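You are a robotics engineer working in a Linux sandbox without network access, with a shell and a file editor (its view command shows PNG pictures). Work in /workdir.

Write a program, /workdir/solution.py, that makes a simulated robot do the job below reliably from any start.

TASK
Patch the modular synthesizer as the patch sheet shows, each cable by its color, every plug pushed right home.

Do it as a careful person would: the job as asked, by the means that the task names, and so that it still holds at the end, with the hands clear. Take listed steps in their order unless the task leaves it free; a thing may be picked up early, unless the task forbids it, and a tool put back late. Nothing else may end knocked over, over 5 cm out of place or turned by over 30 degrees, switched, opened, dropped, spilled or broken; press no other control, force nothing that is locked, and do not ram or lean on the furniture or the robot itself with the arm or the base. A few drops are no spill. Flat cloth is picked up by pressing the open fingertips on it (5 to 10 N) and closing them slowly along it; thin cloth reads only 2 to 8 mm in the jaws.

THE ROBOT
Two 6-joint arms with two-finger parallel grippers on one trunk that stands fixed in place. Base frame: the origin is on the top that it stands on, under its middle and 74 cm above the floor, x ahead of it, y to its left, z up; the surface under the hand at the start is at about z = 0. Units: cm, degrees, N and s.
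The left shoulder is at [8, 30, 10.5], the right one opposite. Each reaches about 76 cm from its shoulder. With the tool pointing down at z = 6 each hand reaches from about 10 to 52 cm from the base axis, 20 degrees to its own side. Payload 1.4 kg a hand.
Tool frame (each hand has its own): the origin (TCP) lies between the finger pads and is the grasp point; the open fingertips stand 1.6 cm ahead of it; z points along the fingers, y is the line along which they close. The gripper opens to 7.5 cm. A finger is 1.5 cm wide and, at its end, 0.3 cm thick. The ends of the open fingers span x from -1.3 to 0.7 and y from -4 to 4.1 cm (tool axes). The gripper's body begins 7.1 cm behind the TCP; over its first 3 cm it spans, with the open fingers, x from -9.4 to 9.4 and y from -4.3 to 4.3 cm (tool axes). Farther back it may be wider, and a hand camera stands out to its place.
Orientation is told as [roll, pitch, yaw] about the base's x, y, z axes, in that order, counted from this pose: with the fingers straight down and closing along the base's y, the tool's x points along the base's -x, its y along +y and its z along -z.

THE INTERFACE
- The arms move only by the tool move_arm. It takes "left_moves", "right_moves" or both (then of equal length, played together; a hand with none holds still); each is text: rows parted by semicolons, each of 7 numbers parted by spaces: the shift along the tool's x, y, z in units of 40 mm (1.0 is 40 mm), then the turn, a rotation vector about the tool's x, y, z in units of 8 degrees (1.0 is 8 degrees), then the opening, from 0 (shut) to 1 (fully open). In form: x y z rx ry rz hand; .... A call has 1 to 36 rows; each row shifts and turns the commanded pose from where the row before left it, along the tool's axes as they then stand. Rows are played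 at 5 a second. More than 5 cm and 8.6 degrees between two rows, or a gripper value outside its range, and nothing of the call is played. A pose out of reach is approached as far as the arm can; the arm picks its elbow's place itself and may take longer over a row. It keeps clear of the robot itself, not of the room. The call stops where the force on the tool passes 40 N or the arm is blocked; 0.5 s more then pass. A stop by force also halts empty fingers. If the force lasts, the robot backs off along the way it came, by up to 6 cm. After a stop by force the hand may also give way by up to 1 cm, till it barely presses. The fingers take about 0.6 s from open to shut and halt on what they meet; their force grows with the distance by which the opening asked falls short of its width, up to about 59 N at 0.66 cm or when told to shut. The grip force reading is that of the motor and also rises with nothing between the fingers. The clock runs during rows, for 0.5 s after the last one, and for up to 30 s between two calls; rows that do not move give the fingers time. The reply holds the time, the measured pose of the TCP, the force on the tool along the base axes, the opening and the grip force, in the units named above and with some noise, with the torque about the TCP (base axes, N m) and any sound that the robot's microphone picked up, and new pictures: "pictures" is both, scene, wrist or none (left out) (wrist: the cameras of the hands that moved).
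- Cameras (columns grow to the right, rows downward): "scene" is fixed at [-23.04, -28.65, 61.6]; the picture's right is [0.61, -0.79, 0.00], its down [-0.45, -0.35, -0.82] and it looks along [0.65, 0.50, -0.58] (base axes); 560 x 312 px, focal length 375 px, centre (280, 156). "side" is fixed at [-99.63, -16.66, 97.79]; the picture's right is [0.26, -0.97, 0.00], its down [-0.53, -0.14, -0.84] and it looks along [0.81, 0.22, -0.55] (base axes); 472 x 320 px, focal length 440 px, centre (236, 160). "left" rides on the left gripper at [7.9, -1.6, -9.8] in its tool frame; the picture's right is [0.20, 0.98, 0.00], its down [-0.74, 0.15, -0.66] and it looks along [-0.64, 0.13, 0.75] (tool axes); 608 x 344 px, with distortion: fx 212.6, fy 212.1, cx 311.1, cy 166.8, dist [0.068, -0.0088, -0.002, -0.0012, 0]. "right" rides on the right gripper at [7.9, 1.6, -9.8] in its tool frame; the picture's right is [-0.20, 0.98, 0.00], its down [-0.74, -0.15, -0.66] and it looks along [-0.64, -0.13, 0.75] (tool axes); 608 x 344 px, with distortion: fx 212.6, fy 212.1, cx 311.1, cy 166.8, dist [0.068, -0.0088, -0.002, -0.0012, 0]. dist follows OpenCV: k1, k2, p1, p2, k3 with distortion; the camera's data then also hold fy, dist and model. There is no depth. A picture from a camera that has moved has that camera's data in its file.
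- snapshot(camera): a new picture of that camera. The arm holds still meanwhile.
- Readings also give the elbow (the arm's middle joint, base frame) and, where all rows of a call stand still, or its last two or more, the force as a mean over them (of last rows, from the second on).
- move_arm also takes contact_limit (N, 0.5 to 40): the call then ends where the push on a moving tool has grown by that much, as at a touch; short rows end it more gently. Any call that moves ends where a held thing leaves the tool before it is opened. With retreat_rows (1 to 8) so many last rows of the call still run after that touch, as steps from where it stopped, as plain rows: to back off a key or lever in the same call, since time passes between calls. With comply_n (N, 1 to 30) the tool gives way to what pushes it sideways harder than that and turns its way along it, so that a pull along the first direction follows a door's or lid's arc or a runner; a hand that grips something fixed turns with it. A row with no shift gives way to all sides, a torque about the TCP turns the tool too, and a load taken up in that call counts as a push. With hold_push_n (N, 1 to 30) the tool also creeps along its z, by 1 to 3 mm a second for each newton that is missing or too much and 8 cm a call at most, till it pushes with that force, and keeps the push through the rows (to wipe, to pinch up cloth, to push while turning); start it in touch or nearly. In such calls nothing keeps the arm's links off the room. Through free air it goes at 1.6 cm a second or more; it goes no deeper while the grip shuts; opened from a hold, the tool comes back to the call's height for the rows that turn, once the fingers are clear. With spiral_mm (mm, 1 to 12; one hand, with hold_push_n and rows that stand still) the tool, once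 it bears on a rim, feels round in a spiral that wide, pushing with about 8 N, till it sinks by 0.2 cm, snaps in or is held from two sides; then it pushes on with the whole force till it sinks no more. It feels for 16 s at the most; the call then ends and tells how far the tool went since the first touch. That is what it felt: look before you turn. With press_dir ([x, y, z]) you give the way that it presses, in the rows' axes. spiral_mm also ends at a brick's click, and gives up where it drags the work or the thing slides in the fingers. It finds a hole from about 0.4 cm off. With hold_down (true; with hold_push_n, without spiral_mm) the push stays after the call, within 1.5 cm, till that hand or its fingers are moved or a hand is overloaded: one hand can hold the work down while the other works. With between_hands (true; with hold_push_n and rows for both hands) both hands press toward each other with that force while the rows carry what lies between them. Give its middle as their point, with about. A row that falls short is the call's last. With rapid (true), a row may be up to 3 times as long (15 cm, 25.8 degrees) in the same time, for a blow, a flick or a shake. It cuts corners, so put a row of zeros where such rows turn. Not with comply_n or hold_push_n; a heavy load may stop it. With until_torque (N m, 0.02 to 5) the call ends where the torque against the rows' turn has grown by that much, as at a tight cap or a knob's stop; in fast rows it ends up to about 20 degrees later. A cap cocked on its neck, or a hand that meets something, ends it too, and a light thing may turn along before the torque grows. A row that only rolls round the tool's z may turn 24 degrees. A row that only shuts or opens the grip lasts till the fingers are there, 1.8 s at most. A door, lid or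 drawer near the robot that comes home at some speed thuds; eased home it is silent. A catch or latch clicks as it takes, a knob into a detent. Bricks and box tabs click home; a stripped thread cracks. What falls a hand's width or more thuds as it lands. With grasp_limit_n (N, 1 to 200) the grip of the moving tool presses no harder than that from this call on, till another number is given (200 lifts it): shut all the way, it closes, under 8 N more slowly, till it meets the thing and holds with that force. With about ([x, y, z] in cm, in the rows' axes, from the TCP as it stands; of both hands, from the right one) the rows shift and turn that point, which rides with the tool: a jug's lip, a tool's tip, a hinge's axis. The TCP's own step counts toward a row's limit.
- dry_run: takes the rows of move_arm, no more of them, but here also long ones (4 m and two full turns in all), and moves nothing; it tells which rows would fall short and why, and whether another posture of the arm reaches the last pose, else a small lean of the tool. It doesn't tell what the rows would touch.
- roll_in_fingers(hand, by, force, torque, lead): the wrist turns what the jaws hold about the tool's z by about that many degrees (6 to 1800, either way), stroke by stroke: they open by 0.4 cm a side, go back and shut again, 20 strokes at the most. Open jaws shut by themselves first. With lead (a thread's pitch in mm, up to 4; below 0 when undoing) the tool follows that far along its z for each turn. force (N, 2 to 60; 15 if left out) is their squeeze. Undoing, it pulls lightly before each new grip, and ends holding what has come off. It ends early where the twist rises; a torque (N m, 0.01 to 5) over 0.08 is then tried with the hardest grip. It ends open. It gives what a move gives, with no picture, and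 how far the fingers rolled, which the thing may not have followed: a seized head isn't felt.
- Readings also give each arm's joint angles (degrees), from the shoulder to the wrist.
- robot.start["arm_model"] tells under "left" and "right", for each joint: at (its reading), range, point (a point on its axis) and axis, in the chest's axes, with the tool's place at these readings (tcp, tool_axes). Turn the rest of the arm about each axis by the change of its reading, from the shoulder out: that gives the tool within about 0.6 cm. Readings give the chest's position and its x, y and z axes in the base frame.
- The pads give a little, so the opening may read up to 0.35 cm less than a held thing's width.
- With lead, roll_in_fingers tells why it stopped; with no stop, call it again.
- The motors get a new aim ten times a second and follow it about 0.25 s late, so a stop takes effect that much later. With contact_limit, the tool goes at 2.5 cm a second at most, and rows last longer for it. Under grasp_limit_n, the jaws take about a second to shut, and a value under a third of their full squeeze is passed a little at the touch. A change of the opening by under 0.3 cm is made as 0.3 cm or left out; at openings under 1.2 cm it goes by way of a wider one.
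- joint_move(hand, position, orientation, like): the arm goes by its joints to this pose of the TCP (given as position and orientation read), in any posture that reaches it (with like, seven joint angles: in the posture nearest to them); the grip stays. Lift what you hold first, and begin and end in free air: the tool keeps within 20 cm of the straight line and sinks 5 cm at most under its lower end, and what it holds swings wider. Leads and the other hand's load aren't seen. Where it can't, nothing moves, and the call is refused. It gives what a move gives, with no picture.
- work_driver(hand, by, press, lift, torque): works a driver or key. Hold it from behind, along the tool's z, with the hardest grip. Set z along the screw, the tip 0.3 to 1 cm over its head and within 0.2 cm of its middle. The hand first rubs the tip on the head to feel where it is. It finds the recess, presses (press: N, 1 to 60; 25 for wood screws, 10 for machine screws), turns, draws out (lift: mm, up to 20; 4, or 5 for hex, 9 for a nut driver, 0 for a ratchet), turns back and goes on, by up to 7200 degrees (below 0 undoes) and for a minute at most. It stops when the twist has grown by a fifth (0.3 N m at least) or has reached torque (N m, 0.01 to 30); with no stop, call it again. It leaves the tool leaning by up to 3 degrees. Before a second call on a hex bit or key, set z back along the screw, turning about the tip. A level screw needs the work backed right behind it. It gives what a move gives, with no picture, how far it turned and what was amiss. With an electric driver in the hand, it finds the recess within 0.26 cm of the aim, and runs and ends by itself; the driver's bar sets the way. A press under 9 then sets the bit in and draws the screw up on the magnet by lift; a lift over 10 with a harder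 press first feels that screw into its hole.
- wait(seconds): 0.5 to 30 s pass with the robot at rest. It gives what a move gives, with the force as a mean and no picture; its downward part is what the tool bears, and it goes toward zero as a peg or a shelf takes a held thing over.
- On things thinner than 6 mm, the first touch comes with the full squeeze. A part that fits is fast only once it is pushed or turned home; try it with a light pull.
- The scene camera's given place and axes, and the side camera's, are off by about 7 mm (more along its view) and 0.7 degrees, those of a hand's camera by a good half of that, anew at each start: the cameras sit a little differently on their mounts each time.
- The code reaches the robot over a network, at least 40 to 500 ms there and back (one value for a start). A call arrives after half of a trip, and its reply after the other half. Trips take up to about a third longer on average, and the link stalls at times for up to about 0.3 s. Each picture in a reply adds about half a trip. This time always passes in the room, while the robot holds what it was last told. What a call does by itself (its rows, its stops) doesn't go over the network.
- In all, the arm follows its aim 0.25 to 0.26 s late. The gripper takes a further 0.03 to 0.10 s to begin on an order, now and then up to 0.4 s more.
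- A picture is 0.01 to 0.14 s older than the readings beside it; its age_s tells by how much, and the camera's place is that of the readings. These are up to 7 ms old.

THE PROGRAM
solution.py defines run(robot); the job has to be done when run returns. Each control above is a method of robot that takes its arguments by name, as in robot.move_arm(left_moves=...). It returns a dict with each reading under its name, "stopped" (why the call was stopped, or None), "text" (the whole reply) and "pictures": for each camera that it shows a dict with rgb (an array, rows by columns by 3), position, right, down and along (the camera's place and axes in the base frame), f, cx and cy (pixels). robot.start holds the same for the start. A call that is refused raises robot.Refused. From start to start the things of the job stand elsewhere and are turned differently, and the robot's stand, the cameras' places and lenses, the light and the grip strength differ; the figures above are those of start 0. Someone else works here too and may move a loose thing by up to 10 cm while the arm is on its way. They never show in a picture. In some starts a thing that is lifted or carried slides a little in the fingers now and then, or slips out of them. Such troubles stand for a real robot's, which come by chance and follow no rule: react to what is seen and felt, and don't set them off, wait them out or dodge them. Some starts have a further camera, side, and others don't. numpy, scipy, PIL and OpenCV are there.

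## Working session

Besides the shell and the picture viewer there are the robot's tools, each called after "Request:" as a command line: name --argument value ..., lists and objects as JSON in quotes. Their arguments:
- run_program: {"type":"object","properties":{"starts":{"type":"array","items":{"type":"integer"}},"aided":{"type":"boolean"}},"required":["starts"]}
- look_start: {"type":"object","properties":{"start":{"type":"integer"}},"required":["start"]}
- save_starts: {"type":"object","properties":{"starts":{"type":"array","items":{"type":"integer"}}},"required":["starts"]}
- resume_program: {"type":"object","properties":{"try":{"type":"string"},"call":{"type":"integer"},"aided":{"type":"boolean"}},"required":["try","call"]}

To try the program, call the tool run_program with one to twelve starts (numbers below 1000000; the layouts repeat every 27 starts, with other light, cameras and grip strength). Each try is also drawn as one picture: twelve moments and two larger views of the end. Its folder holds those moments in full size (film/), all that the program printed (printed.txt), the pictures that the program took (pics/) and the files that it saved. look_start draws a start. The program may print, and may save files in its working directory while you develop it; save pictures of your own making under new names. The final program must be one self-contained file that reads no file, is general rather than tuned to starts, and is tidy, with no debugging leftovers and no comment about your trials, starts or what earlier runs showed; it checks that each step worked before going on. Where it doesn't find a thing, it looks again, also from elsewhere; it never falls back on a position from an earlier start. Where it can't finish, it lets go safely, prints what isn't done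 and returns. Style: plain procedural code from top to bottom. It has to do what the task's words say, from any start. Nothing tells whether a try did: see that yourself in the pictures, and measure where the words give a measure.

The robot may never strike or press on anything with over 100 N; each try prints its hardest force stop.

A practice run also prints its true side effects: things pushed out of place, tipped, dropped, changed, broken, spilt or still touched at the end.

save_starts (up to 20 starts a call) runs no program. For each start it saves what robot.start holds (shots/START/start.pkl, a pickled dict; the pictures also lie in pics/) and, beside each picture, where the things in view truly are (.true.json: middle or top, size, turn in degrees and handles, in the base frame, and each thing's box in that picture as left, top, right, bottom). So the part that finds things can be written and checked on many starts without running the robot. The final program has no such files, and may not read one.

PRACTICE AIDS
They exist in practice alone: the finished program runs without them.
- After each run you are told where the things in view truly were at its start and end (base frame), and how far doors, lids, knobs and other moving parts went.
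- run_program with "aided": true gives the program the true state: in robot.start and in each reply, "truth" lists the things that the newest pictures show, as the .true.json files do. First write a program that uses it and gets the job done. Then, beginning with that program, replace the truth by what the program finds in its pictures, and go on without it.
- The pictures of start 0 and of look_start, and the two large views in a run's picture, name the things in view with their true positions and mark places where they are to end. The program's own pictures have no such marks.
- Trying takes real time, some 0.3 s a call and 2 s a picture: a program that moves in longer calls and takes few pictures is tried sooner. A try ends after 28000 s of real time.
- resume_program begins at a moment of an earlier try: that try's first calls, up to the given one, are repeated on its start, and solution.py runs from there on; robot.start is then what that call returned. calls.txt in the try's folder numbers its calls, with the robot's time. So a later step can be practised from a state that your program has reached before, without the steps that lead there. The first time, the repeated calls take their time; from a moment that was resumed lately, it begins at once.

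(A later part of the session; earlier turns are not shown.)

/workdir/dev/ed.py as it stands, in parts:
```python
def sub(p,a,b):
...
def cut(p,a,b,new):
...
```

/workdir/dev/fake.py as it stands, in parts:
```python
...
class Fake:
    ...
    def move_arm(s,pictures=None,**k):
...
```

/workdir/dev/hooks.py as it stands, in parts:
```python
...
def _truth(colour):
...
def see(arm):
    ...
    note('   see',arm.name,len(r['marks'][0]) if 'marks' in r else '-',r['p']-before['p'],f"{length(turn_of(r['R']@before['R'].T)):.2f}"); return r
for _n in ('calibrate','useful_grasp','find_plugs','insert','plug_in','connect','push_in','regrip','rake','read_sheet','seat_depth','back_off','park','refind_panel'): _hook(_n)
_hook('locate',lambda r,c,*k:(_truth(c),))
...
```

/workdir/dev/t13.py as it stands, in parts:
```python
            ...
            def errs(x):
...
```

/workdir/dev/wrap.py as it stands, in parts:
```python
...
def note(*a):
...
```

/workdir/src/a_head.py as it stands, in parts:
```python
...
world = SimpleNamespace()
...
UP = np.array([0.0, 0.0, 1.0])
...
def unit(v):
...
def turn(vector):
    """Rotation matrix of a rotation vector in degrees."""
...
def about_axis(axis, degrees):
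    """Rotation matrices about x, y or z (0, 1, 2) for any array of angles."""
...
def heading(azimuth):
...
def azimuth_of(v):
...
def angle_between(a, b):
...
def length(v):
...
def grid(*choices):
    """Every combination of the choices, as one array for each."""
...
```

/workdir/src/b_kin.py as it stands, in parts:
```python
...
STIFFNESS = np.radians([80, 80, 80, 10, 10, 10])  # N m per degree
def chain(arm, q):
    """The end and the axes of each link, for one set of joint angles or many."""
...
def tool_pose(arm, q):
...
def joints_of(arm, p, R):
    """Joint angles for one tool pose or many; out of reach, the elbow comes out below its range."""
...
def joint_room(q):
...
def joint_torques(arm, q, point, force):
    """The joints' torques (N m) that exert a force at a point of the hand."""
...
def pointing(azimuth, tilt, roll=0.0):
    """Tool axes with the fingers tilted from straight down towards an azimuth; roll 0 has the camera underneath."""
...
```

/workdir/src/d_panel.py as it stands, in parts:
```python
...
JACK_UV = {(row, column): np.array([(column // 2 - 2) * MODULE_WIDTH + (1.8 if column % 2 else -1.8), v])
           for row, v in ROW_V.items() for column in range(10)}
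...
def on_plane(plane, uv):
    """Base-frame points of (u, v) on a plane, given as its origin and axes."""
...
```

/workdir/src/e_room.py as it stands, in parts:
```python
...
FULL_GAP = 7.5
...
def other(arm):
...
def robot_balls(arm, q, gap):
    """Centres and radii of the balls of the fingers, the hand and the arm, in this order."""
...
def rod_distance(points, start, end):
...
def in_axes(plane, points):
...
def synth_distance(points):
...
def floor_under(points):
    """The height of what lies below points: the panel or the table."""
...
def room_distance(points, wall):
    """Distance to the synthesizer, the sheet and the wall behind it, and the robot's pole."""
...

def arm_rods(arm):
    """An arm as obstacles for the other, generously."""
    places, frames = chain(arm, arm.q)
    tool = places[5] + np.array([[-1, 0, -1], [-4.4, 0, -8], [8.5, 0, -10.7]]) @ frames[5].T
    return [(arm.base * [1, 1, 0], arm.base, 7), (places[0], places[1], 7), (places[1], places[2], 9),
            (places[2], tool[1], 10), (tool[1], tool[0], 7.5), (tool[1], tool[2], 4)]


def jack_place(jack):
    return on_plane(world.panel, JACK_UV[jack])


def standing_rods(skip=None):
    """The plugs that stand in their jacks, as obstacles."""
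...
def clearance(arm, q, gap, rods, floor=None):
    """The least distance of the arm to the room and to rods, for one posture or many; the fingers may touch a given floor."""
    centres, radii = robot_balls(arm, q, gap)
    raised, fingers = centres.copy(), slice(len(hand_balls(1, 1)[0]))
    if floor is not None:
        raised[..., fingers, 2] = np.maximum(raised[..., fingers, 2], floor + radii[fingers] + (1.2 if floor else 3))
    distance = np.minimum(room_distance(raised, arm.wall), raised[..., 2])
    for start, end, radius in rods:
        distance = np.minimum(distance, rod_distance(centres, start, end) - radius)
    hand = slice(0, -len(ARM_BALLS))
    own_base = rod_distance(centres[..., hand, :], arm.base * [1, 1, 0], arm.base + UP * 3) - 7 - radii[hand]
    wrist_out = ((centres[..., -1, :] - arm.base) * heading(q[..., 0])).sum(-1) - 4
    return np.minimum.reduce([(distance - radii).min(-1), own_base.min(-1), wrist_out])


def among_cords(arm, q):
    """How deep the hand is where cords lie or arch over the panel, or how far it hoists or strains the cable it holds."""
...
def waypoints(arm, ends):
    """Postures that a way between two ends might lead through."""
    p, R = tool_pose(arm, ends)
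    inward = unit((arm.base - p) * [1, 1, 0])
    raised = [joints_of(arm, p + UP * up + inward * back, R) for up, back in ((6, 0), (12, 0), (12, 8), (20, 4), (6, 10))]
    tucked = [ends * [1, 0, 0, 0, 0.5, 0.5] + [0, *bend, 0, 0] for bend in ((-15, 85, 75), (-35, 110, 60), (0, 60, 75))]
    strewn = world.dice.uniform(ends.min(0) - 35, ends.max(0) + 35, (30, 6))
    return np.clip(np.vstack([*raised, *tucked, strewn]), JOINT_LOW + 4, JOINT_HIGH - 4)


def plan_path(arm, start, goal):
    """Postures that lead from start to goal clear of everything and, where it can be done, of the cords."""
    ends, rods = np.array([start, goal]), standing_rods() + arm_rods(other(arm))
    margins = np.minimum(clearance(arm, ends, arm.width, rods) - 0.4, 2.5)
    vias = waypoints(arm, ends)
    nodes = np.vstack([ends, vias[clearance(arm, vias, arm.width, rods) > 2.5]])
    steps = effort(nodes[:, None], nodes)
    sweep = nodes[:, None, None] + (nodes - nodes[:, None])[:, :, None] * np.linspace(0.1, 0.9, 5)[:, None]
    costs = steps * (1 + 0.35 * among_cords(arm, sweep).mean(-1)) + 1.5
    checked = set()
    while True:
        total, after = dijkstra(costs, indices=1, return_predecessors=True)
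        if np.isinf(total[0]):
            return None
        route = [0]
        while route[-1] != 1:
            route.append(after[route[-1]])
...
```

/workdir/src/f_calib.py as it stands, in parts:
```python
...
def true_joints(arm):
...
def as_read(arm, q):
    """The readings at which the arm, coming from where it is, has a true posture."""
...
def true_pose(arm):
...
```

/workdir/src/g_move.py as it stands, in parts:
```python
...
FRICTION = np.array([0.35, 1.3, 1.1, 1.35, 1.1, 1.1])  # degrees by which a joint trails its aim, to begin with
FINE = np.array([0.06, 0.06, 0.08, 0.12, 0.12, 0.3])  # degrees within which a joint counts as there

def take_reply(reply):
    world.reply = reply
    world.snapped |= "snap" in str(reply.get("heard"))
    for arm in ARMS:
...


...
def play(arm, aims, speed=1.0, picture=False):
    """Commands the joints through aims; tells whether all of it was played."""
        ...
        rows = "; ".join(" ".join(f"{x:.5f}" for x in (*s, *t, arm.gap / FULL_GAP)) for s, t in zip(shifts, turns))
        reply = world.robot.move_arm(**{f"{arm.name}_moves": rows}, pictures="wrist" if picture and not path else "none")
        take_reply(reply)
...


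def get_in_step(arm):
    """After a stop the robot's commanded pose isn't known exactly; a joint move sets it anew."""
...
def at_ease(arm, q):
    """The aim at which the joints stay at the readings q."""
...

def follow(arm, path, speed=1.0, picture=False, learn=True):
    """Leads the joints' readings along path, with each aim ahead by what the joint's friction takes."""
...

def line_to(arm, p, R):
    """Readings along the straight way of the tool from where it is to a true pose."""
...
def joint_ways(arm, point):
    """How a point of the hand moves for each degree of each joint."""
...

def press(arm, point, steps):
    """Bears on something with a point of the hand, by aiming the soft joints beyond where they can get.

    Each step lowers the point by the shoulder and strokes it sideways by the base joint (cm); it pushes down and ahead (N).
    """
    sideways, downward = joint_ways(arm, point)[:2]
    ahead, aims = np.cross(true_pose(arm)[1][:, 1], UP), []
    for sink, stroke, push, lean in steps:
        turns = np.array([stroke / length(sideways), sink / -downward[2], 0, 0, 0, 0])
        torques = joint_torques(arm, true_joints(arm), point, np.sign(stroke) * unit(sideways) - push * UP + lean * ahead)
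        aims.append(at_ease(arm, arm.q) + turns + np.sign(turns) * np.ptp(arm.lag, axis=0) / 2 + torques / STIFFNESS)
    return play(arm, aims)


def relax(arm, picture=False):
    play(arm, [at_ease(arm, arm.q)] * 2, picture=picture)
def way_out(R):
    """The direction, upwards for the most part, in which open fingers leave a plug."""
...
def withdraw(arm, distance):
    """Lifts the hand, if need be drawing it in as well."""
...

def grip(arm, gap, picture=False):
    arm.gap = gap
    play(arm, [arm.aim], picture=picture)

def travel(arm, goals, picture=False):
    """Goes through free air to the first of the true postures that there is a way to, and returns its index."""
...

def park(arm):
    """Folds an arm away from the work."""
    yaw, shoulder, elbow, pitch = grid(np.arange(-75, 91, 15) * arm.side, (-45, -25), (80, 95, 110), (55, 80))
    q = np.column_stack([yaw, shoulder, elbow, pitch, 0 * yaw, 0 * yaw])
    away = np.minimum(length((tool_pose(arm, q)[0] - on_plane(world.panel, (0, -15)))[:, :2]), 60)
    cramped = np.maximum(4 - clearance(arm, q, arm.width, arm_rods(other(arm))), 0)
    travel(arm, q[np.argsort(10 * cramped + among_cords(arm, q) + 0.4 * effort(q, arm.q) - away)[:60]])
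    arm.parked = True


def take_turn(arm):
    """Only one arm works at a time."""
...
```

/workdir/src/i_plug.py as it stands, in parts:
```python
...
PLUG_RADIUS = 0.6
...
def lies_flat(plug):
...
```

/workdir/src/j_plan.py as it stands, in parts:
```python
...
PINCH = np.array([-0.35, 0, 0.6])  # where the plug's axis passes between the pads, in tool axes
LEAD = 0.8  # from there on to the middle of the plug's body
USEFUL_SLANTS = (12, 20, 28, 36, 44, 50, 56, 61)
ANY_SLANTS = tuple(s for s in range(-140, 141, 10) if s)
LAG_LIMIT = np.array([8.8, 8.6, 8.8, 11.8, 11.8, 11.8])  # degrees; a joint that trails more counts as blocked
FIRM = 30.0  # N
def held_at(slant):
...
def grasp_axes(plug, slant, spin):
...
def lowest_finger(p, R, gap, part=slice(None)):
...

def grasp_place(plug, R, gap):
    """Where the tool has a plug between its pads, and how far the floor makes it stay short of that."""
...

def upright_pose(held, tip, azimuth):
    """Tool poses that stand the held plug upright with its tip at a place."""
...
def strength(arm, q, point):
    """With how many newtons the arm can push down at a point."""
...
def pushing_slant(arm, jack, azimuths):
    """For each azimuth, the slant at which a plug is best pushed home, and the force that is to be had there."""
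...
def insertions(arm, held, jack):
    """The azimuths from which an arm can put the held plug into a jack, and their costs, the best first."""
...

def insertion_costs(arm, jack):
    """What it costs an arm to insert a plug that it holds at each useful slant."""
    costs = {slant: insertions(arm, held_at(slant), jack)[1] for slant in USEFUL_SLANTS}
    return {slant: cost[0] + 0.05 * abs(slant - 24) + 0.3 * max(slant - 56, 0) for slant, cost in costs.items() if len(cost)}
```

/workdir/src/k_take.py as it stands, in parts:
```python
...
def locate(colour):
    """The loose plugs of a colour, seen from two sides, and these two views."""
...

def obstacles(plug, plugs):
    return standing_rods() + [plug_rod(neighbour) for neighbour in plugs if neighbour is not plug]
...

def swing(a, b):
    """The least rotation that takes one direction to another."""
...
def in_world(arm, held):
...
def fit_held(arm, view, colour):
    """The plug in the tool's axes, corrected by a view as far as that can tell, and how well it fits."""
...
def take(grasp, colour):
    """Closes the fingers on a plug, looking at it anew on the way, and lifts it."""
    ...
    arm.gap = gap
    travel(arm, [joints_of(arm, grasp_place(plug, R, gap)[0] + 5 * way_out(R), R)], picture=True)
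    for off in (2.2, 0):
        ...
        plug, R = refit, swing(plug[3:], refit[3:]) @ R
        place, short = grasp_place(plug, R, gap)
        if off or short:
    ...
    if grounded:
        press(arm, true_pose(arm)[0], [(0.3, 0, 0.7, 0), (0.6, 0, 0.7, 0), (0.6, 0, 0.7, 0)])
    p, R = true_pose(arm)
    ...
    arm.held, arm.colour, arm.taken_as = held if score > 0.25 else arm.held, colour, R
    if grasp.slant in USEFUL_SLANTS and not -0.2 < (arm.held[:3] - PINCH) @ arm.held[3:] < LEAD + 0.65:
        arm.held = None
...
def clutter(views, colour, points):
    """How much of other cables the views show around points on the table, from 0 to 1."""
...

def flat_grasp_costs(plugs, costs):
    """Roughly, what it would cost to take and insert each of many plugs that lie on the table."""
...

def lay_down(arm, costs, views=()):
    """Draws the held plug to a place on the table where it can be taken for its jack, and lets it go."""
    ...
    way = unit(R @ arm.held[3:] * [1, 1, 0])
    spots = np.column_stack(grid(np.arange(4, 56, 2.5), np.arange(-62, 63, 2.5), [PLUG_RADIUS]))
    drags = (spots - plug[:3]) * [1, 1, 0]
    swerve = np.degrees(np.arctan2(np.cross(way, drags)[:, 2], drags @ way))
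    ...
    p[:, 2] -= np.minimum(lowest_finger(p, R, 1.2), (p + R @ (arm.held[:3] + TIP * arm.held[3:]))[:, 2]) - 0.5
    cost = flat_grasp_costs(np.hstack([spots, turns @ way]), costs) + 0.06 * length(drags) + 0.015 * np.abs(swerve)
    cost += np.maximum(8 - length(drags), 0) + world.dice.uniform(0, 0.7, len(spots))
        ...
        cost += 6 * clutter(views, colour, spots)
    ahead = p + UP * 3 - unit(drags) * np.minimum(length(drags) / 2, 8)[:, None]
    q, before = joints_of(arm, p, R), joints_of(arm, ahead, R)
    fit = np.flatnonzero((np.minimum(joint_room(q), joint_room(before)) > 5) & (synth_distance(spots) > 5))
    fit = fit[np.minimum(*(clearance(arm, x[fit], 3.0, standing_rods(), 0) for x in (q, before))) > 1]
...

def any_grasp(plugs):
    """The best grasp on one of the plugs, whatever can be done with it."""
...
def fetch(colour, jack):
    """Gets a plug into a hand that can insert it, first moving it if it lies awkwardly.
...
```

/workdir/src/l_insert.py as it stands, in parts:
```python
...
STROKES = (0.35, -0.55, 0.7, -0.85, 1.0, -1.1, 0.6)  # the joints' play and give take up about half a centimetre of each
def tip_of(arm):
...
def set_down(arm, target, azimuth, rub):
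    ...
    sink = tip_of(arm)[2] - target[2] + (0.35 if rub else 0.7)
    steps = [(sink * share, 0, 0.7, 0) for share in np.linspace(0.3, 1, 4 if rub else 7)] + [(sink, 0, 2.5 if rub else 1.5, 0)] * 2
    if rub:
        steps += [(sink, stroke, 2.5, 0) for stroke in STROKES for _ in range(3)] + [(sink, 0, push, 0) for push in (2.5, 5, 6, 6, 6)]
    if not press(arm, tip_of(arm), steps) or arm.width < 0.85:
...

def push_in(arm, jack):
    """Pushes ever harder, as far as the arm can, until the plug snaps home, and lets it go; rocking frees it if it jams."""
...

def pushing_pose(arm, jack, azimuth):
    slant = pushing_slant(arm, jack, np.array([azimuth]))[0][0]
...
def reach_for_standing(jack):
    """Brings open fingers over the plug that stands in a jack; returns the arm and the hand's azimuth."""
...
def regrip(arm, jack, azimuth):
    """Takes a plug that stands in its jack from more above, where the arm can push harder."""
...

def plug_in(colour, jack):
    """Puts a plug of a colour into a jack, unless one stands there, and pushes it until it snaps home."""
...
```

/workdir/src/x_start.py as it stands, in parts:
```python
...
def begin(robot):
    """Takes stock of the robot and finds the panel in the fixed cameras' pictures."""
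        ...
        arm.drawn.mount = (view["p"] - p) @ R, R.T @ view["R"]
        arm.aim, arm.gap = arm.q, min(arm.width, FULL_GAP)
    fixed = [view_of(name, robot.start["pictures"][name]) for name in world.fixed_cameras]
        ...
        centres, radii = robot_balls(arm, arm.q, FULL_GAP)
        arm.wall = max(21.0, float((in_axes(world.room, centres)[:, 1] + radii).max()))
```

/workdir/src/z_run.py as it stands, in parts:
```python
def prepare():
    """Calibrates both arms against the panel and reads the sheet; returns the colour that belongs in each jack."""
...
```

```bash
cd /workdir/dev && cp -r ../src ../src_031 && python3 - <<'E'
from ed import *
# ---- other arm as a standing obstacle
cut('e_room.py','def arm_rods(arm):','def jack_place','''def arm_rods(arm, q):
    """An arm as obstacles for the other, generously."""
    places, frames = chain(arm, q)
    tool = places[5] + np.array([[-1, 0, -1], [-4.4, 0, -8], [8.5, 0, -10.7]]) @ frames[5].T
    return [(arm.base * [1, 1, 0], arm.base, 7), (places[0], places[1], 7), (places[1], places[2], 8.5),
            (places[2], tool[1], 9), (tool[1], tool[0], 6.5), (tool[1], tool[2], 4)]


''')
sub('e_room.py','''    """The least distance of the arm to the room and to rods, for one posture or many; the fingers may touch a given floor."""''','''    """The least distance of the arm to the room, the other arm and rods, for one posture or many.

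    The fingers may touch a floor of a given height.
    """''')
sub('e_room.py','    for start, end, radius in rods:\n','    for start, end, radius in rods + other(arm).at_rest:\n')
sub('e_room.py','np.array([start, goal]), standing_rods() + arm_rods(other(arm))','np.array([start, goal]), standing_rods()')
sub('e_room.py','((-15, 85, 75), (-35, 110, 60), (0, 60, 75))]','((-15, 85, 75), (-35, 110, 60), (0, 60, 75), (-20, 60, 20))]')
sub('x_start.py','''        arm.wall = max(''','''        arm.at_rest = arm_rods(arm, arm.q)
        arm.wall = max(''')
sub('x_start.py','arm.aim, arm.gap = arm.q, min(arm.width, FULL_GAP)','arm.aim, arm.gap, arm.squeeze = arm.q, min(arm.width, FULL_GAP), FULL_SQUEEZE')
cut('g_move.py','def park(arm):','def take_turn','''def park(arm):
    """Raises an arm out of the other's way, pointing as far aside as the wall allows."""
    yaws = np.arange(75, -61, -15) * arm.side
    q = np.array([(yaw, -12, 50, 10, 0, 0) for yaw in yaws], float)
    centres, radii = robot_balls(arm, q, FULL_GAP)
    q = q[np.argsort(np.maximum(3 - (room_distance(centres, 21) - radii).min(1), 0), kind="stable")]
    arm.at_rest, arm.parked = arm_rods(arm, q[travel(arm, q)]), True


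''')
# ---- squeeze, bear
sub('g_move.py','''

def take_reply''','''FULL_SQUEEZE, LIGHT_SQUEEZE = 200, 12  # N; in a light grip a plug can turn between the pads


def take_reply''')
sub('g_move.py','''        reply = world.robot.move_arm(**{f"{arm.name}_moves": rows}, pictures="wrist" if picture and not path else "none")''','''        reply = world.robot.move_arm(**{f"{arm.name}_moves": rows}, grasp_limit_n=arm.squeeze,
                                     pictures="wrist" if picture and not path else "none")''')
cut('g_move.py','def follow(arm','def line_to','''def follow(arm, path, speed=1.0, picture=False, learn=True, pushes=None):
    """Leads the joints' readings along path, each aim ahead by what friction and any downward push (N) take."""
    start, at, way, aim = arm.q, arm.q, np.zeros(6), at_ease(arm, arm.q)
    aims = []
    for q, push in zip(path, np.zeros(len(path)) if pushes is None else pushes):
        moving = np.abs(q - at) > FINE
        way = np.where(moving, np.sign(q - at), way)
        lag = np.where(way > 0, arm.lag[1], arm.lag[0])
        load = joint_torques(arm, q, tool_pose(arm, q)[0], -push * UP) / STIFFNESS
        if np.abs(q - at).max() > 4 and not push:
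            aims.append(np.where(moving, at + lag, aim))
        aim = np.where(moving, q + lag, aim)
        aims.append(aim + load)
        arm.way = np.clip(arm.way + np.where(moving, q - at, 0) / 0.15, -1, 1)
        at = np.where(moving, q, at)
    if not play(arm, [*aims, aims[-1], aims[-1], at_ease(arm, path[-1]) + load], speed, picture):
        raise RuntimeError("the arm was stopped")
    if learn and pushes is None:
        stuck = np.abs(arm.q - start) < np.minimum(FINE, np.abs(at - start) / 2)
        change = 0.7 * np.clip(at - arm.q + 0.1 * way * stuck, -0.5, 0.5)
        arm.lag = np.clip(arm.lag + change * [way < 0, way > 0], [-2.5 * FRICTION, -FRICTION], [FRICTION, 2.5 * FRICTION])


def bear(arm, p, R, pushes):
    """Leads the tool through true poses, pushing down all the while."""
    q = joints_of(arm, p, R)
    if joint_room(q).min() < -1:
        raise RuntimeError("a pose is out of reach")
    follow(arm, [as_read(arm, posture) for posture in q], pushes=np.broadcast_to(pushes, len(q)))


''')
sub('g_move.py','''def grip(arm, gap, picture=False):
    arm.gap = gap
    play(arm, [arm.aim], picture=picture)''','''def grip(arm, gap, picture=False, squeeze=FULL_SQUEEZE):
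    arm.gap, arm.squeeze = gap, squeeze
    play(arm, [arm.aim], picture=picture)''')
# ---- grasps
sub('j_plan.py','''ANY_SLANTS = tuple(s for s in range(-140, 141, 10) if s)
''','''STEEP_SLANTS = tuple(range(70, 131, 10))  # a plug so held has to be turned in the fingers first
WRONG_SLANTS = tuple(range(-140, 0, 10))  # a plug so held can only be moved
''')
cut('j_plan.py','def grasp_place','def upright_pose','''def grasp_place(plug, R, gap, lead):
    """Where the tool has a plug between its pads, and how far the floor makes it stay short of that."""
    p = plug[:3] - plug[3:] * np.asarray(lead)[..., None] - R @ PINCH
    short = np.maximum(floor_under(plug[:3]) - lowest_finger(p, R, gap), 0)
    return p + UP * short[..., None], short


def plug_rod(plug):
    return plug[:3] + plug[3:] * 1.2, plug[:3] - plug[3:] * 1.6, PLUG_RADIUS


def grasps(arm, plug, rods, gap, skew):
    """The ways in which an arm can take a plug, each with its cost; with a skew, the fingers turn it as they close."""
    slant, spin = grid(USEFUL_SLANTS + STEEP_SLANTS + WRONG_SLANTS, np.arange(0, 360, 7.5))
    lead = np.where(np.isin(slant, USEFUL_SLANTS), LEAD, 0.1)
    gap, R = gap + abs(skew) / 30, about_axis(2, skew) @ grasp_axes(plug, slant, spin)
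    p, short = grasp_place(plug, R, gap, lead)
    q, gate = joints_of(arm, p, R), joints_of(arm, p + 5 * way_out(R), R)
    room = np.minimum(joint_room(q), joint_room(gate) + 2)
    rolled = np.degrees(np.arcsin(np.abs(R[:, 2, 1]))) * (plug[2] - floor_under(plug[:3]) < 2.2)
    fit = np.flatnonzero((room > 2.5) & (short < 0.6) & (rolled < 24) & (R[:, 2, 2] < -0.3))
    clear = np.minimum(clearance(arm, q[fit], gap, rods, floor_under(plug[:3])), clearance(arm, gate[fit], gap, rods) - 0.5)
    cost = 0.2 * np.maximum(10 - room, 0) + 5 * short + 0.05 * rolled + 0.01 * np.abs(q[:, 4]) + 0.1 * abs(skew)
    return [SimpleNamespace(arm=arm, plug=plug, slant=slant[i], lead=lead[i], R=R[i], gap=gap, cost=cost[i] + 4 * max(1 - c, 0))
            for i, c in zip(fit, clear) if c > 0.1]


''')
cut('j_plan.py','def insertion_costs',None,'''def insertion_costs(arm, jack):
    """What it costs an arm to insert a plug that it holds at each slant that will do."""
    costs = {slant: insertions(arm, held_at(slant), jack)[1] for slant in USEFUL_SLANTS}
    costs = {slant: cost[0] + 0.05 * abs(slant - 24) + 0.3 * max(slant - 56, 0) for slant, cost in costs.items() if len(cost)}
    return costs | {slant: costs[61] + 1.5 + 0.02 * abs(slant - 85) for slant in STEEP_SLANTS if 61 in costs}


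''')
cut('k_take.py','def obstacles(','def swing(','''def tether(colour):
    """The place of the jack that holds a cable's other plug, or None."""
    return next((jack_place(jack) for jack, owner in world.filled.items() if owner == colour), None)


def choose_grasp(plugs, colour, costs, whim):
    """The best grasp on one of the plugs; one that can't be followed by an insertion costs more. Whim varies the choice."""
    options, detour = [], 14 if tether(colour) is None else 25
    for arm, plug in product(ARMS, plugs):
        rods = standing_rods() + [plug_rod(neighbour) for neighbour in plugs if neighbour is not plug]
        wide = 3.0 if lies_flat(plug) else 3.8
        for gap, skew in [(wide, skew) for skew in (0, -20, 20, -40, 40, -60, 60)] + [(2.0, 0)]:
            for grasp in grasps(arm, plug, rods, gap, skew):
                onward = costs[arm.name].get(grasp.slant, detour + 0.03 * angle_between(grasp.R[:, 2], -UP))
                options.append((grasp.cost + onward + 1.5 * (gap < wide) + world.dice.uniform(0, whim), grasp))
    if not options:
        raise RuntimeError("the plug is out of reach")
    return min(options, key=lambda option: option[0])[1]


''')
sub('k_take.py','grasp_place(plug, R, gap)[0] + 5','grasp_place(plug, R, gap, grasp.lead)[0] + 5')
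sub('k_take.py','place, short = grasp_place(plug, R, gap)','place, short = grasp_place(plug, R, gap, grasp.lead)')
sub('k_take.py','''    if grasp.slant in USEFUL_SLANTS and not -0.2 <''','''    if grasp.slant > 0 and not -0.6 <''')
cut('k_take.py','def flat_grasp_costs','def lay_down','''def table_spots(colour, views):
    """Open places on the table for a plug of a colour, and a cost for each."""
    spots = np.column_stack(grid(np.arange(4, 56, 2.5), np.arange(-62, 63, 2.5), [PLUG_RADIUS]))
    local = in_axes(world.panel, spots)
    spots = spots[(np.abs(local[:, 0]) < 42) & (local[:, 1] > -42) & (synth_distance(spots) > 5)]
    if tether(colour) is None:
        strain = 0
    else:
        spots = spots[length(spots - tether(colour)) < 30]
        strain = 0.3 * np.maximum(length(spots - tether(colour)) - 24, 0)
    return spots, strain + (6 * clutter(views, colour, spots) if views else 0) + world.dice.uniform(0, 0.7, len(spots))


def turn_in_fingers(arm, views):
    """Presses the held plug flat on the table and tilts the hand over it, so that it turns to a useful slant."""
    plug, (spots, cost) = in_world(arm, arm.held), table_spots(arm.colour, views)
    lead = (arm.held[:3] - PINCH) @ arm.held[3:]
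    pivot = arm.held[:3] - lead * arm.held[3:]
    index, swerve = grid(range(len(spots)), np.arange(-90, 91, 15))
    spots, cost = spots[index.astype(int)], cost[index.astype(int)] + 0.02 * np.abs(swerve)
    tilts = np.linspace(90 - angle_between(arm.held[3:], UP), 34.5, 13)
    R = pointing((azimuth_of(plug[3:]) + swerve)[:, None], tilts, 180)
    p = spots[:, None] - R @ pivot
    p[..., 2] -= lowest_finger(p, R, 1.1)
    q = joints_of(arm, p[:, ::6], R[:, ::6])
    cost += 0.08 * length(spots - plug[:3]) + 0.2 * np.maximum(12 - joint_room(q).min(1), 0) + 0.02 * np.abs(q[:, -1, 4])
    fit = np.flatnonzero(joint_room(q).min(1) > 5)
    fit = fit[np.argsort(cost[fit])[:1500]]
    fit = fit[clearance(arm, q[fit], 1.1, standing_rods(), 0).min(1) > 1][:12]
    best = fit[travel(arm, joints_of(arm, p[fit, 0] + 3 * UP, R[fit, 0]), picture=True)]
    see(arm)
    follow(arm, line_to(arm, p[best, 0] + 0.3 * UP, R[best, 0]), speed=0.3)
    grip(arm, 0, squeeze=LIGHT_SQUEEZE)
    rows = [0, 0, *range(len(tilts)), -1, -1]
    bear(arm, p[best, rows] - 0.2 * UP, R[best, rows], 4)
    grip(arm, 0, picture=True)
    if arm.width < 0.85:
        raise RuntimeError("the plug has slipped")
    way = about_axis(1, 4 + 90 - angle_between(true_pose(arm)[1][:, 2], -UP))[:, 2]
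    arm.held = np.r_[pivot + lead * way, way] * [1, 0, 1, 1, 1, 1]
    held, score = fit_held(arm, see(arm), arm.colour)
    arm.held, arm.taken_as = held if score > 0.25 else arm.held, R[best, -1]
    withdraw(arm, 4)


def flat_grasp_costs(plugs, costs):
    """Roughly, what it would cost to take and insert each of many plugs that lie on the table."""
    best, azimuth = np.full(len(plugs), 30.0), np.degrees(np.arctan2(plugs[:, 4], plugs[:, 3]))
    for arm, slant in product(ARMS, (56, 90)):
        R = pointing(azimuth[:, None] + [-20, 0, 20], 90 - slant, 180)
        q = joints_of(arm, plugs[:, None, :3] + UP, R)
        cramped = np.maximum(12 - joint_room(q).min(1), 0) + 4 * np.maximum(2.5 - clearance(arm, q[:, 1], 3.0, [], 0), 0)
        best = np.minimum(best, costs[arm.name].get(slant, 30) + 0.5 * cramped)
    return best


''')
sub('k_take.py','''    spots = np.column_stack(grid(np.arange(4, 56, 2.5), np.arange(-62, 63, 2.5), [PLUG_RADIUS]))
    drags''','''    spots, cost = table_spots(colour, views)
    drags''')
cut('k_take.py','    cost = flat_grasp_costs(np.hstack','    ahead = p + UP * 3','''    cost += flat_grasp_costs(np.hstack([spots, turns @ way]), costs) + 0.06 * length(drags) + 0.015 * np.abs(swerve)
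    cost += np.maximum(8 - length(drags), 0)
''')
sub('k_take.py','np.flatnonzero((np.minimum(joint_room(q), joint_room(before)) > 5) & (synth_distance(spots) > 5))','np.flatnonzero(np.minimum(joint_room(q), joint_room(before)) > 5)')
cut('k_take.py','def any_grasp',None,'''def fetch(colour, jack, whim):
    """Gets a plug into a hand that can insert it, first moving or turning it if it lies awkwardly.

    Returns that arm, or None if the plug seems to stand in the jack already.
    """
    costs = {arm.name: insertion_costs(arm, jack) for arm in ARMS}
    for moves in range(4):
        plugs, views = locate(colour)
        if not plugs or any(rod_distance(plug[:3], jack_place(jack), jack_place(jack) + 3 * UP) < 0.8 and plug[5] < -0.8 for plug in plugs):
            world.filled[jack] = colour
            world.doubtful.add(jack)
            return None
        grasp = choose_grasp(plugs, colour, costs, whim + 0.5 * moves)
        take(grasp, colour)
        if grasp.slant in costs[grasp.arm.name]:
            if grasp.slant in STEEP_SLANTS:
                turn_in_fingers(grasp.arm, views)
            return grasp.arm
        lay_down(grasp.arm, costs, views)
    raise RuntimeError("the plug will not lie within reach")


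''')
# ---- insertion
cut('l_insert.py','def push_in','def pushing_pose','''def stand_up(arm, jack, azimuth):
    """With the pin in the mouth of the jack and a light grip, the hand swings up over the plug, then sways it.

    The plug sinks in as it passes through the upright.
    """
    p, R = true_pose(arm)
    pivot = arm.held[:3] - ((arm.held[:3] - PINCH) @ arm.held[3:]) * arm.held[3:]
    error = (tip_of(arm) - jack_place(jack)) @ heading(azimuth)
    tilt = angle_between(R[:, 2], -UP)
    turns = np.linspace(0, pushing_slant(arm, jack, np.array([azimuth]))[0][0] - tilt, 10)
    sways = np.sin(np.radians(np.arange(0, 721, 30))) * np.linspace(0.9, 0.3, 25)
    shifts = np.r_[np.linspace(0, -error / 2, 10), sways - error / 2]
    axes = np.array([turn(-np.cross(UP, heading(azimuth)) * angle) @ R for angle in np.r_[turns, [turns[-1]] * 25]])
    grip(arm, 0, squeeze=LIGHT_SQUEEZE)
    bear(arm, p + R @ pivot + shifts[:, None] * heading(azimuth) - axes @ pivot, axes, np.r_[[7] * 10, np.linspace(9, 13, 25)])
    relax(arm)


def push_in(arm, jack):
    """Pushes ever harder, rocking the hand about the pin, until the plug snaps home or the arm can do no more; lets it go."""
    most, place = min(strength(arm, true_joints(arm), jack_place(jack)), FIRM), jack_place(jack)
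    grip(arm, 0, squeeze=30)
    for share, rock in ((0.45, 5), (0.7, 3.5), (1, 0)):
        if world.snapped or arm.width < 0.85:
            break
        if rock:
            p, R = true_pose(arm)
            turns = np.array([turn(R[:, 1] * rock * share) for share in np.sin(np.radians(np.arange(0, 361, 22.5)))])
            bear(arm, place + turns @ (p - place), turns @ R, share * most)
        else:
            press(arm, place, [(0.1, 0.1 * (-1) ** (row // 2), most) for row in range(7)])
    relax(arm)
    grip(arm, 2.6)
    arm.held = None


''')
cut('g_move.py','def press(','def relax','''def press(arm, point, steps):
    """Bears on something with a point of the hand, by aiming the soft joints beyond where they can get.

    Each step lowers the point by the shoulder, strokes it sideways by the base joint (cm) and pushes down (N).
    """
    sideways, downward = joint_ways(arm, point)[:2]
    aims = []
    for sink, stroke, push in steps:
        turns = np.array([stroke / length(sideways), sink / -downward[2], 0, 0, 0, 0])
        torques = joint_torques(arm, true_joints(arm), point, np.sign(stroke) * unit(sideways) - push * UP)
        aims.append(at_ease(arm, arm.q) + turns + np.sign(turns) * np.ptp(arm.lag, axis=0) / 2 + torques / STIFFNESS)
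    return play(arm, aims)


''')
sub('k_take.py','[(0.3, 0, 0.7, 0), (0.6, 0, 0.7, 0), (0.6, 0, 0.7, 0)]','[(0.3, 0, 0.7), (0.6, 0, 0.7), (0.6, 0, 0.7)]')
sub('l_insert.py','[(sink * share, 0, 0.7, 0) for share in np.linspace(0.3, 1, 4 if rub else 7)] + [(sink, 0, 2.5 if rub else 1.5, 0)] * 2','[(sink * share, 0, 0.7) for share in np.linspace(0.3, 1, 4 if rub else 7)] + [(sink, 0, 2.5 if rub else 1.5)] * 2')
sub('l_insert.py','[(sink, stroke, 2.5, 0) for stroke in STROKES for _ in range(3)] + [(sink, 0, push, 0) for push','[(sink, stroke, 2.5) for stroke in STROKES for _ in range(3)] + [(sink, 0, push) for push')
cut('l_insert.py','def plug_in(',None,'''def plug_in(colour, jack, whim):
    """Puts a plug of a colour into a jack, unless one stands there, and pushes it until it snaps home."""
    world.snapped = False
    arm = None if jack in world.filled else fetch(colour, jack, whim)
    if arm:
        azimuth = insert(arm, jack)
        stand_up(arm, jack, azimuth)
        push_in(arm, jack)
    else:
        arm, azimuth = reach_for_standing(jack)
    for _ in range(2):
        if not world.snapped:
            regrip(arm, jack, azimuth)
            push_in(arm, jack)
    world.last_seen[colour] = on_plane(world.panel, (JACK_UV[jack][0], -15)) * [1, 1, 0]
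    withdraw(arm, 5)
    if not world.snapped:
        raise RuntimeError("the plug did not snap home")


def back_off(arm, jack):
    """After a mishap, the hand lays down what it holds, or else lets it go, and rises."""
    if arm.held is not None and arm.width > 0.5 and jack not in world.filled:
        with suppress(RuntimeError):
            withdraw(arm, 4)
            lay_down(arm, {arm.name: insertion_costs(arm, jack) for arm in ARMS})
            return
    if arm.held is not None:
        world.last_seen[arm.colour], arm.held = true_pose(arm)[0] * [1, 1, 0], None
    get_in_step(arm)
    relax(arm)
    grip(arm, max(arm.gap, 2.6))
    if among_cords(arm, true_joints(arm)) > 0:
        with suppress(RuntimeError):
            withdraw(arm, 5)


def connect(colour, jack):
    """Tries several times to get a plug home in a jack; tells whether it did."""
    for attempt in range(6):
        try:
            plug_in(colour, jack, whim=0.6 * attempt)
            return True
        except RuntimeError:
            for arm in (arm for arm in ARMS if not arm.parked):
                back_off(arm, jack)
        if world.snapped:
            return True
    return False
''')
sub('l_insert.py','[turn(R[:, 1] * rock * share) for share in np.sin','[turn(R[:, 1] * rock * wave) for wave in np.sin')
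E
sed -i "s/'useful_grasp','find_plugs'/'choose_grasp','find_plugs'/" hooks.py
cat >> hooks.py <<'E'
def _tilt(arm):
    p,R=true_pose(arm); T=_truth(arm.colour)
    if not T: return ''
    c,y,t=min(T,key=lambda t:length(np.array(t[0])-p)); d=np.radians(y-90-azimuth_of(np.cross(R[:,1],UP)))
    way=np.r_[heading(y-90)[:2]*math.sin(math.radians(t)),-math.cos(math.radians(t))]@R
    return f"z{c[2]} al{t*np.cos(d):.0f} sd{t*np.sin(d):.0f} ht{angle_between(R[:,2],-UP):.0f} slant{math.degrees(math.atan2(way[0],way[2])):.0f}/{math.degrees(math.atan2(arm.held[3],arm.held[5])) if arm.held is not None else 0:.0f} w{arm.width} F{world.reply[arm.name+'_contact_force'][2]:.0f} g{world.reply[arm.name+'_grip_force']:.0f}"
def _brief(name):
    f=globals()[name]
    def g(arm,*a,**k):
        b=_tilt(arm)
        try: r=f(arm,*a,**k)
        except RuntimeError as e: note('##',name,b,'RAISED',e); raise
        note('##',name,b,'=>',_tilt(arm)); return r
    globals()[name]=g
for _n in ('bear','turn_in_fingers','push_in','regrip'): _brief(_n)
E
cat > x1.py <<'E'
def run(robot):
    begin(robot); wanted=prepare(); errs=[14,0,-10,0,7,0]; k=0
    for jack,colour in list(wanted.items())[:6]:
        world.induce=errs[k]; k+=1
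        connect(colour,jack)
_ins=insert
def insert(arm,jack):
    if world.induce:
        T=about_axis(1,-world.induce); arm.held=np.r_[PINCH+T@(arm.held[:3]-PINCH),T@arm.held[3:]]; world.induce=0
    return _ins(arm,jack)
E
cd .. && python3 dev/build.py dev/x1.py dev/hooks.py && timeout 300 python3 dev/dry.py 4 1500 | cut -c1-200
```

```text
1801 lines
CRASH Traceback (most recent call last):
  File "<string>", line 1722, in run
  File "<string>", line 1683, in run
NameError: name 'prepare' is not defined

cpu 0 calls 0
[0 t0] Traceback (most recent call last):
  File "<string>", line 1722, in run
  File "<string>", line 1683, in run
NameError: name 'prepare' is not defined
```

```bash
cd /workdir && wc -l src/* && ls dev
```

```text
   69 src/a_head.py
   75 src/b_kin.py
   58 src/c_cam.py
  146 src/d_panel.py
  167 src/e_room.py
   75 src/f_calib.py
  203 src/g_move.py
   86 src/h_look.py
  201 src/i_plug.py
  104 src/j_plan.py
  225 src/k_take.py
  192 src/l_insert.py
   51 src/m_sheet.py
   29 src/x_start.py
   24 src/z_run.py
 1705 total
022_start0.pkl
022_start1.pkl
022_start5.pkl
base.py
build.py
cal5.pkl
chk.py
dry.py
e1.py
e10.py
e11.py
e12.py
e2.py
e3.py
e4.py
e5.pkl
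e5.py
e6.py
e7.py
e8.py
e9.py
ed.py
fake.py
fing.py
geo.py
geo2.py
hooks.py
kin.py
lay.py
lib.py
mont.py
n.sh
pics.py
s.py
sheet.py
stiff.py
t1.py
t10.py
t11.py
t12.py
t13.py
t14.py
t15.py
t16.py
t17.py
t18.py
t19.py
t2.py
t20.py
t21.py
t22.py
t23.py
t24.py
t25.py
t26.py
t27.py
t28.py
t29.py
t3.py
t4.py
t5.py
t6.py
t7.py
t8.py
t9.py
tr.py
wrap.py
x1.py
x2.py
x3.py
x4.py
z1.py
```

```bash
cd /workdir && cat src/x_start.py src/z_run.py dev/x1.py dev/build.py
```

```text
# ---------------------------------------------------------------- the job

def begin(robot):
    """Takes stock of the robot and finds the panel in the fixed cameras' pictures."""
    world.robot, world.dice = robot, np.random.default_rng(1)
    world.filled, world.doubtful, world.snapped, world.last_seen, world.balance = {}, set(), False, {}, {}
    world.fixed_cameras = [name for name in ("scene", "side") if name in robot.start["pictures"]]
    for index, arm in enumerate(ARMS):
        arm.drawn = SimpleNamespace(base=np.array([6, 30 * arm.side, 10.5]), axes=np.eye(3))
        arm.states = 3 + index * len(ARM_DOUBT) + np.arange(len(ARM_DOUBT))
        arm.q, arm.held, arm.parked, arm.in_step, arm.calibrated = None, None, False, True, False
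        arm.lag, arm.way = np.array([-FRICTION, FRICTION]), np.zeros(6)
    take_reply(robot.start)
    for arm in ARMS:
        p, R = tool_pose(arm.drawn, arm.q)
        view = view_of(arm.name, robot.start["pictures"][arm.name])
        arm.drawn.mount = (view["p"] - p) @ R, R.T @ view["R"]
        arm.aim, arm.gap, arm.squeeze = arm.q, min(arm.width, FULL_GAP), FULL_SQUEEZE
    fixed = [view_of(name, robot.start["pictures"][name]) for name in world.fixed_cameras]
    _, place = max((find_panel(view) for view in fixed), key=lambda match: match[0])
    set_state(np.r_[place, ARM_GUESS, ARM_GUESS])
    world.doubt = np.diag(np.r_[3, 3, 2.5, ARM_DOUBT, ARM_DOUBT] ** 2)
    world.room = world.panel
    for arm in ARMS:
        centres, radii = robot_balls(arm, arm.q, FULL_GAP)
        arm.at_rest = arm_rods(arm, arm.q)
        arm.wall = max(21.0, float((in_axes(world.room, centres)[:, 1] + radii).max()))


def prepare():
    """Calibrates both arms against the panel and reads the sheet; returns the colour that belongs in each jack."""
    for arm in sorted(ARMS, key=lambda arm: -length(arm.base - world.panel[0])):
        calibrate(arm)
    pin_panel()
    return {jack: colour for colour, jacks in read_sheet() for jack in jacks}


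def run(robot):
    begin(robot)
    try:
        wanted = prepare()
    except RuntimeError as trouble:
        print(f"Nothing is patched: {trouble}.")
        return
    undone = dict(wanted)
    for _ in range(2):
        undone = {jack: colour for jack, colour in undone.items() if not connect(colour, jack)}
    for arm in ARMS:
        if not arm.parked:
            with suppress(RuntimeError):
                park(arm)
    for (row, column), colour in undone.items():
        print(f"Not done: the {colour} plug in {row}put {column % 2 + 1} of the {MODULES[column // 2]}.")
def run(robot):
    begin(robot); wanted=prepare(); errs=[14,0,-10,0,7,0]; k=0
    for jack,colour in list(wanted.items())[:6]:
        world.induce=errs[k]; k+=1
        connect(colour,jack)
_ins=insert
def insert(arm,jack):
    if world.induce:
        T=about_axis(1,-world.induce); arm.held=np.r_[PINCH+T@(arm.held[:3]-PINCH),T@arm.held[3:]]; world.induce=0
    return _ins(arm,jack)
import sys,glob
parts=[open(f).read() for f in sorted(glob.glob('/workdir/src/[a-y]_*.py'))]
main=sys.argv[1] if len(sys.argv)>1 else 'final'
if main=='final': txt=''.join(parts)+open('/workdir/src/z_run.py').read()
else: txt=''.join(parts)+open(main).read()+open('/workdir/dev/wrap.py').read()+''.join(open(f).read() for f in sys.argv[2:])
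open('/workdir/solution.py','w').write(txt.rstrip()+'\n'); compile(txt,'s','exec'); print(len(txt.split('\n')),'lines')
```

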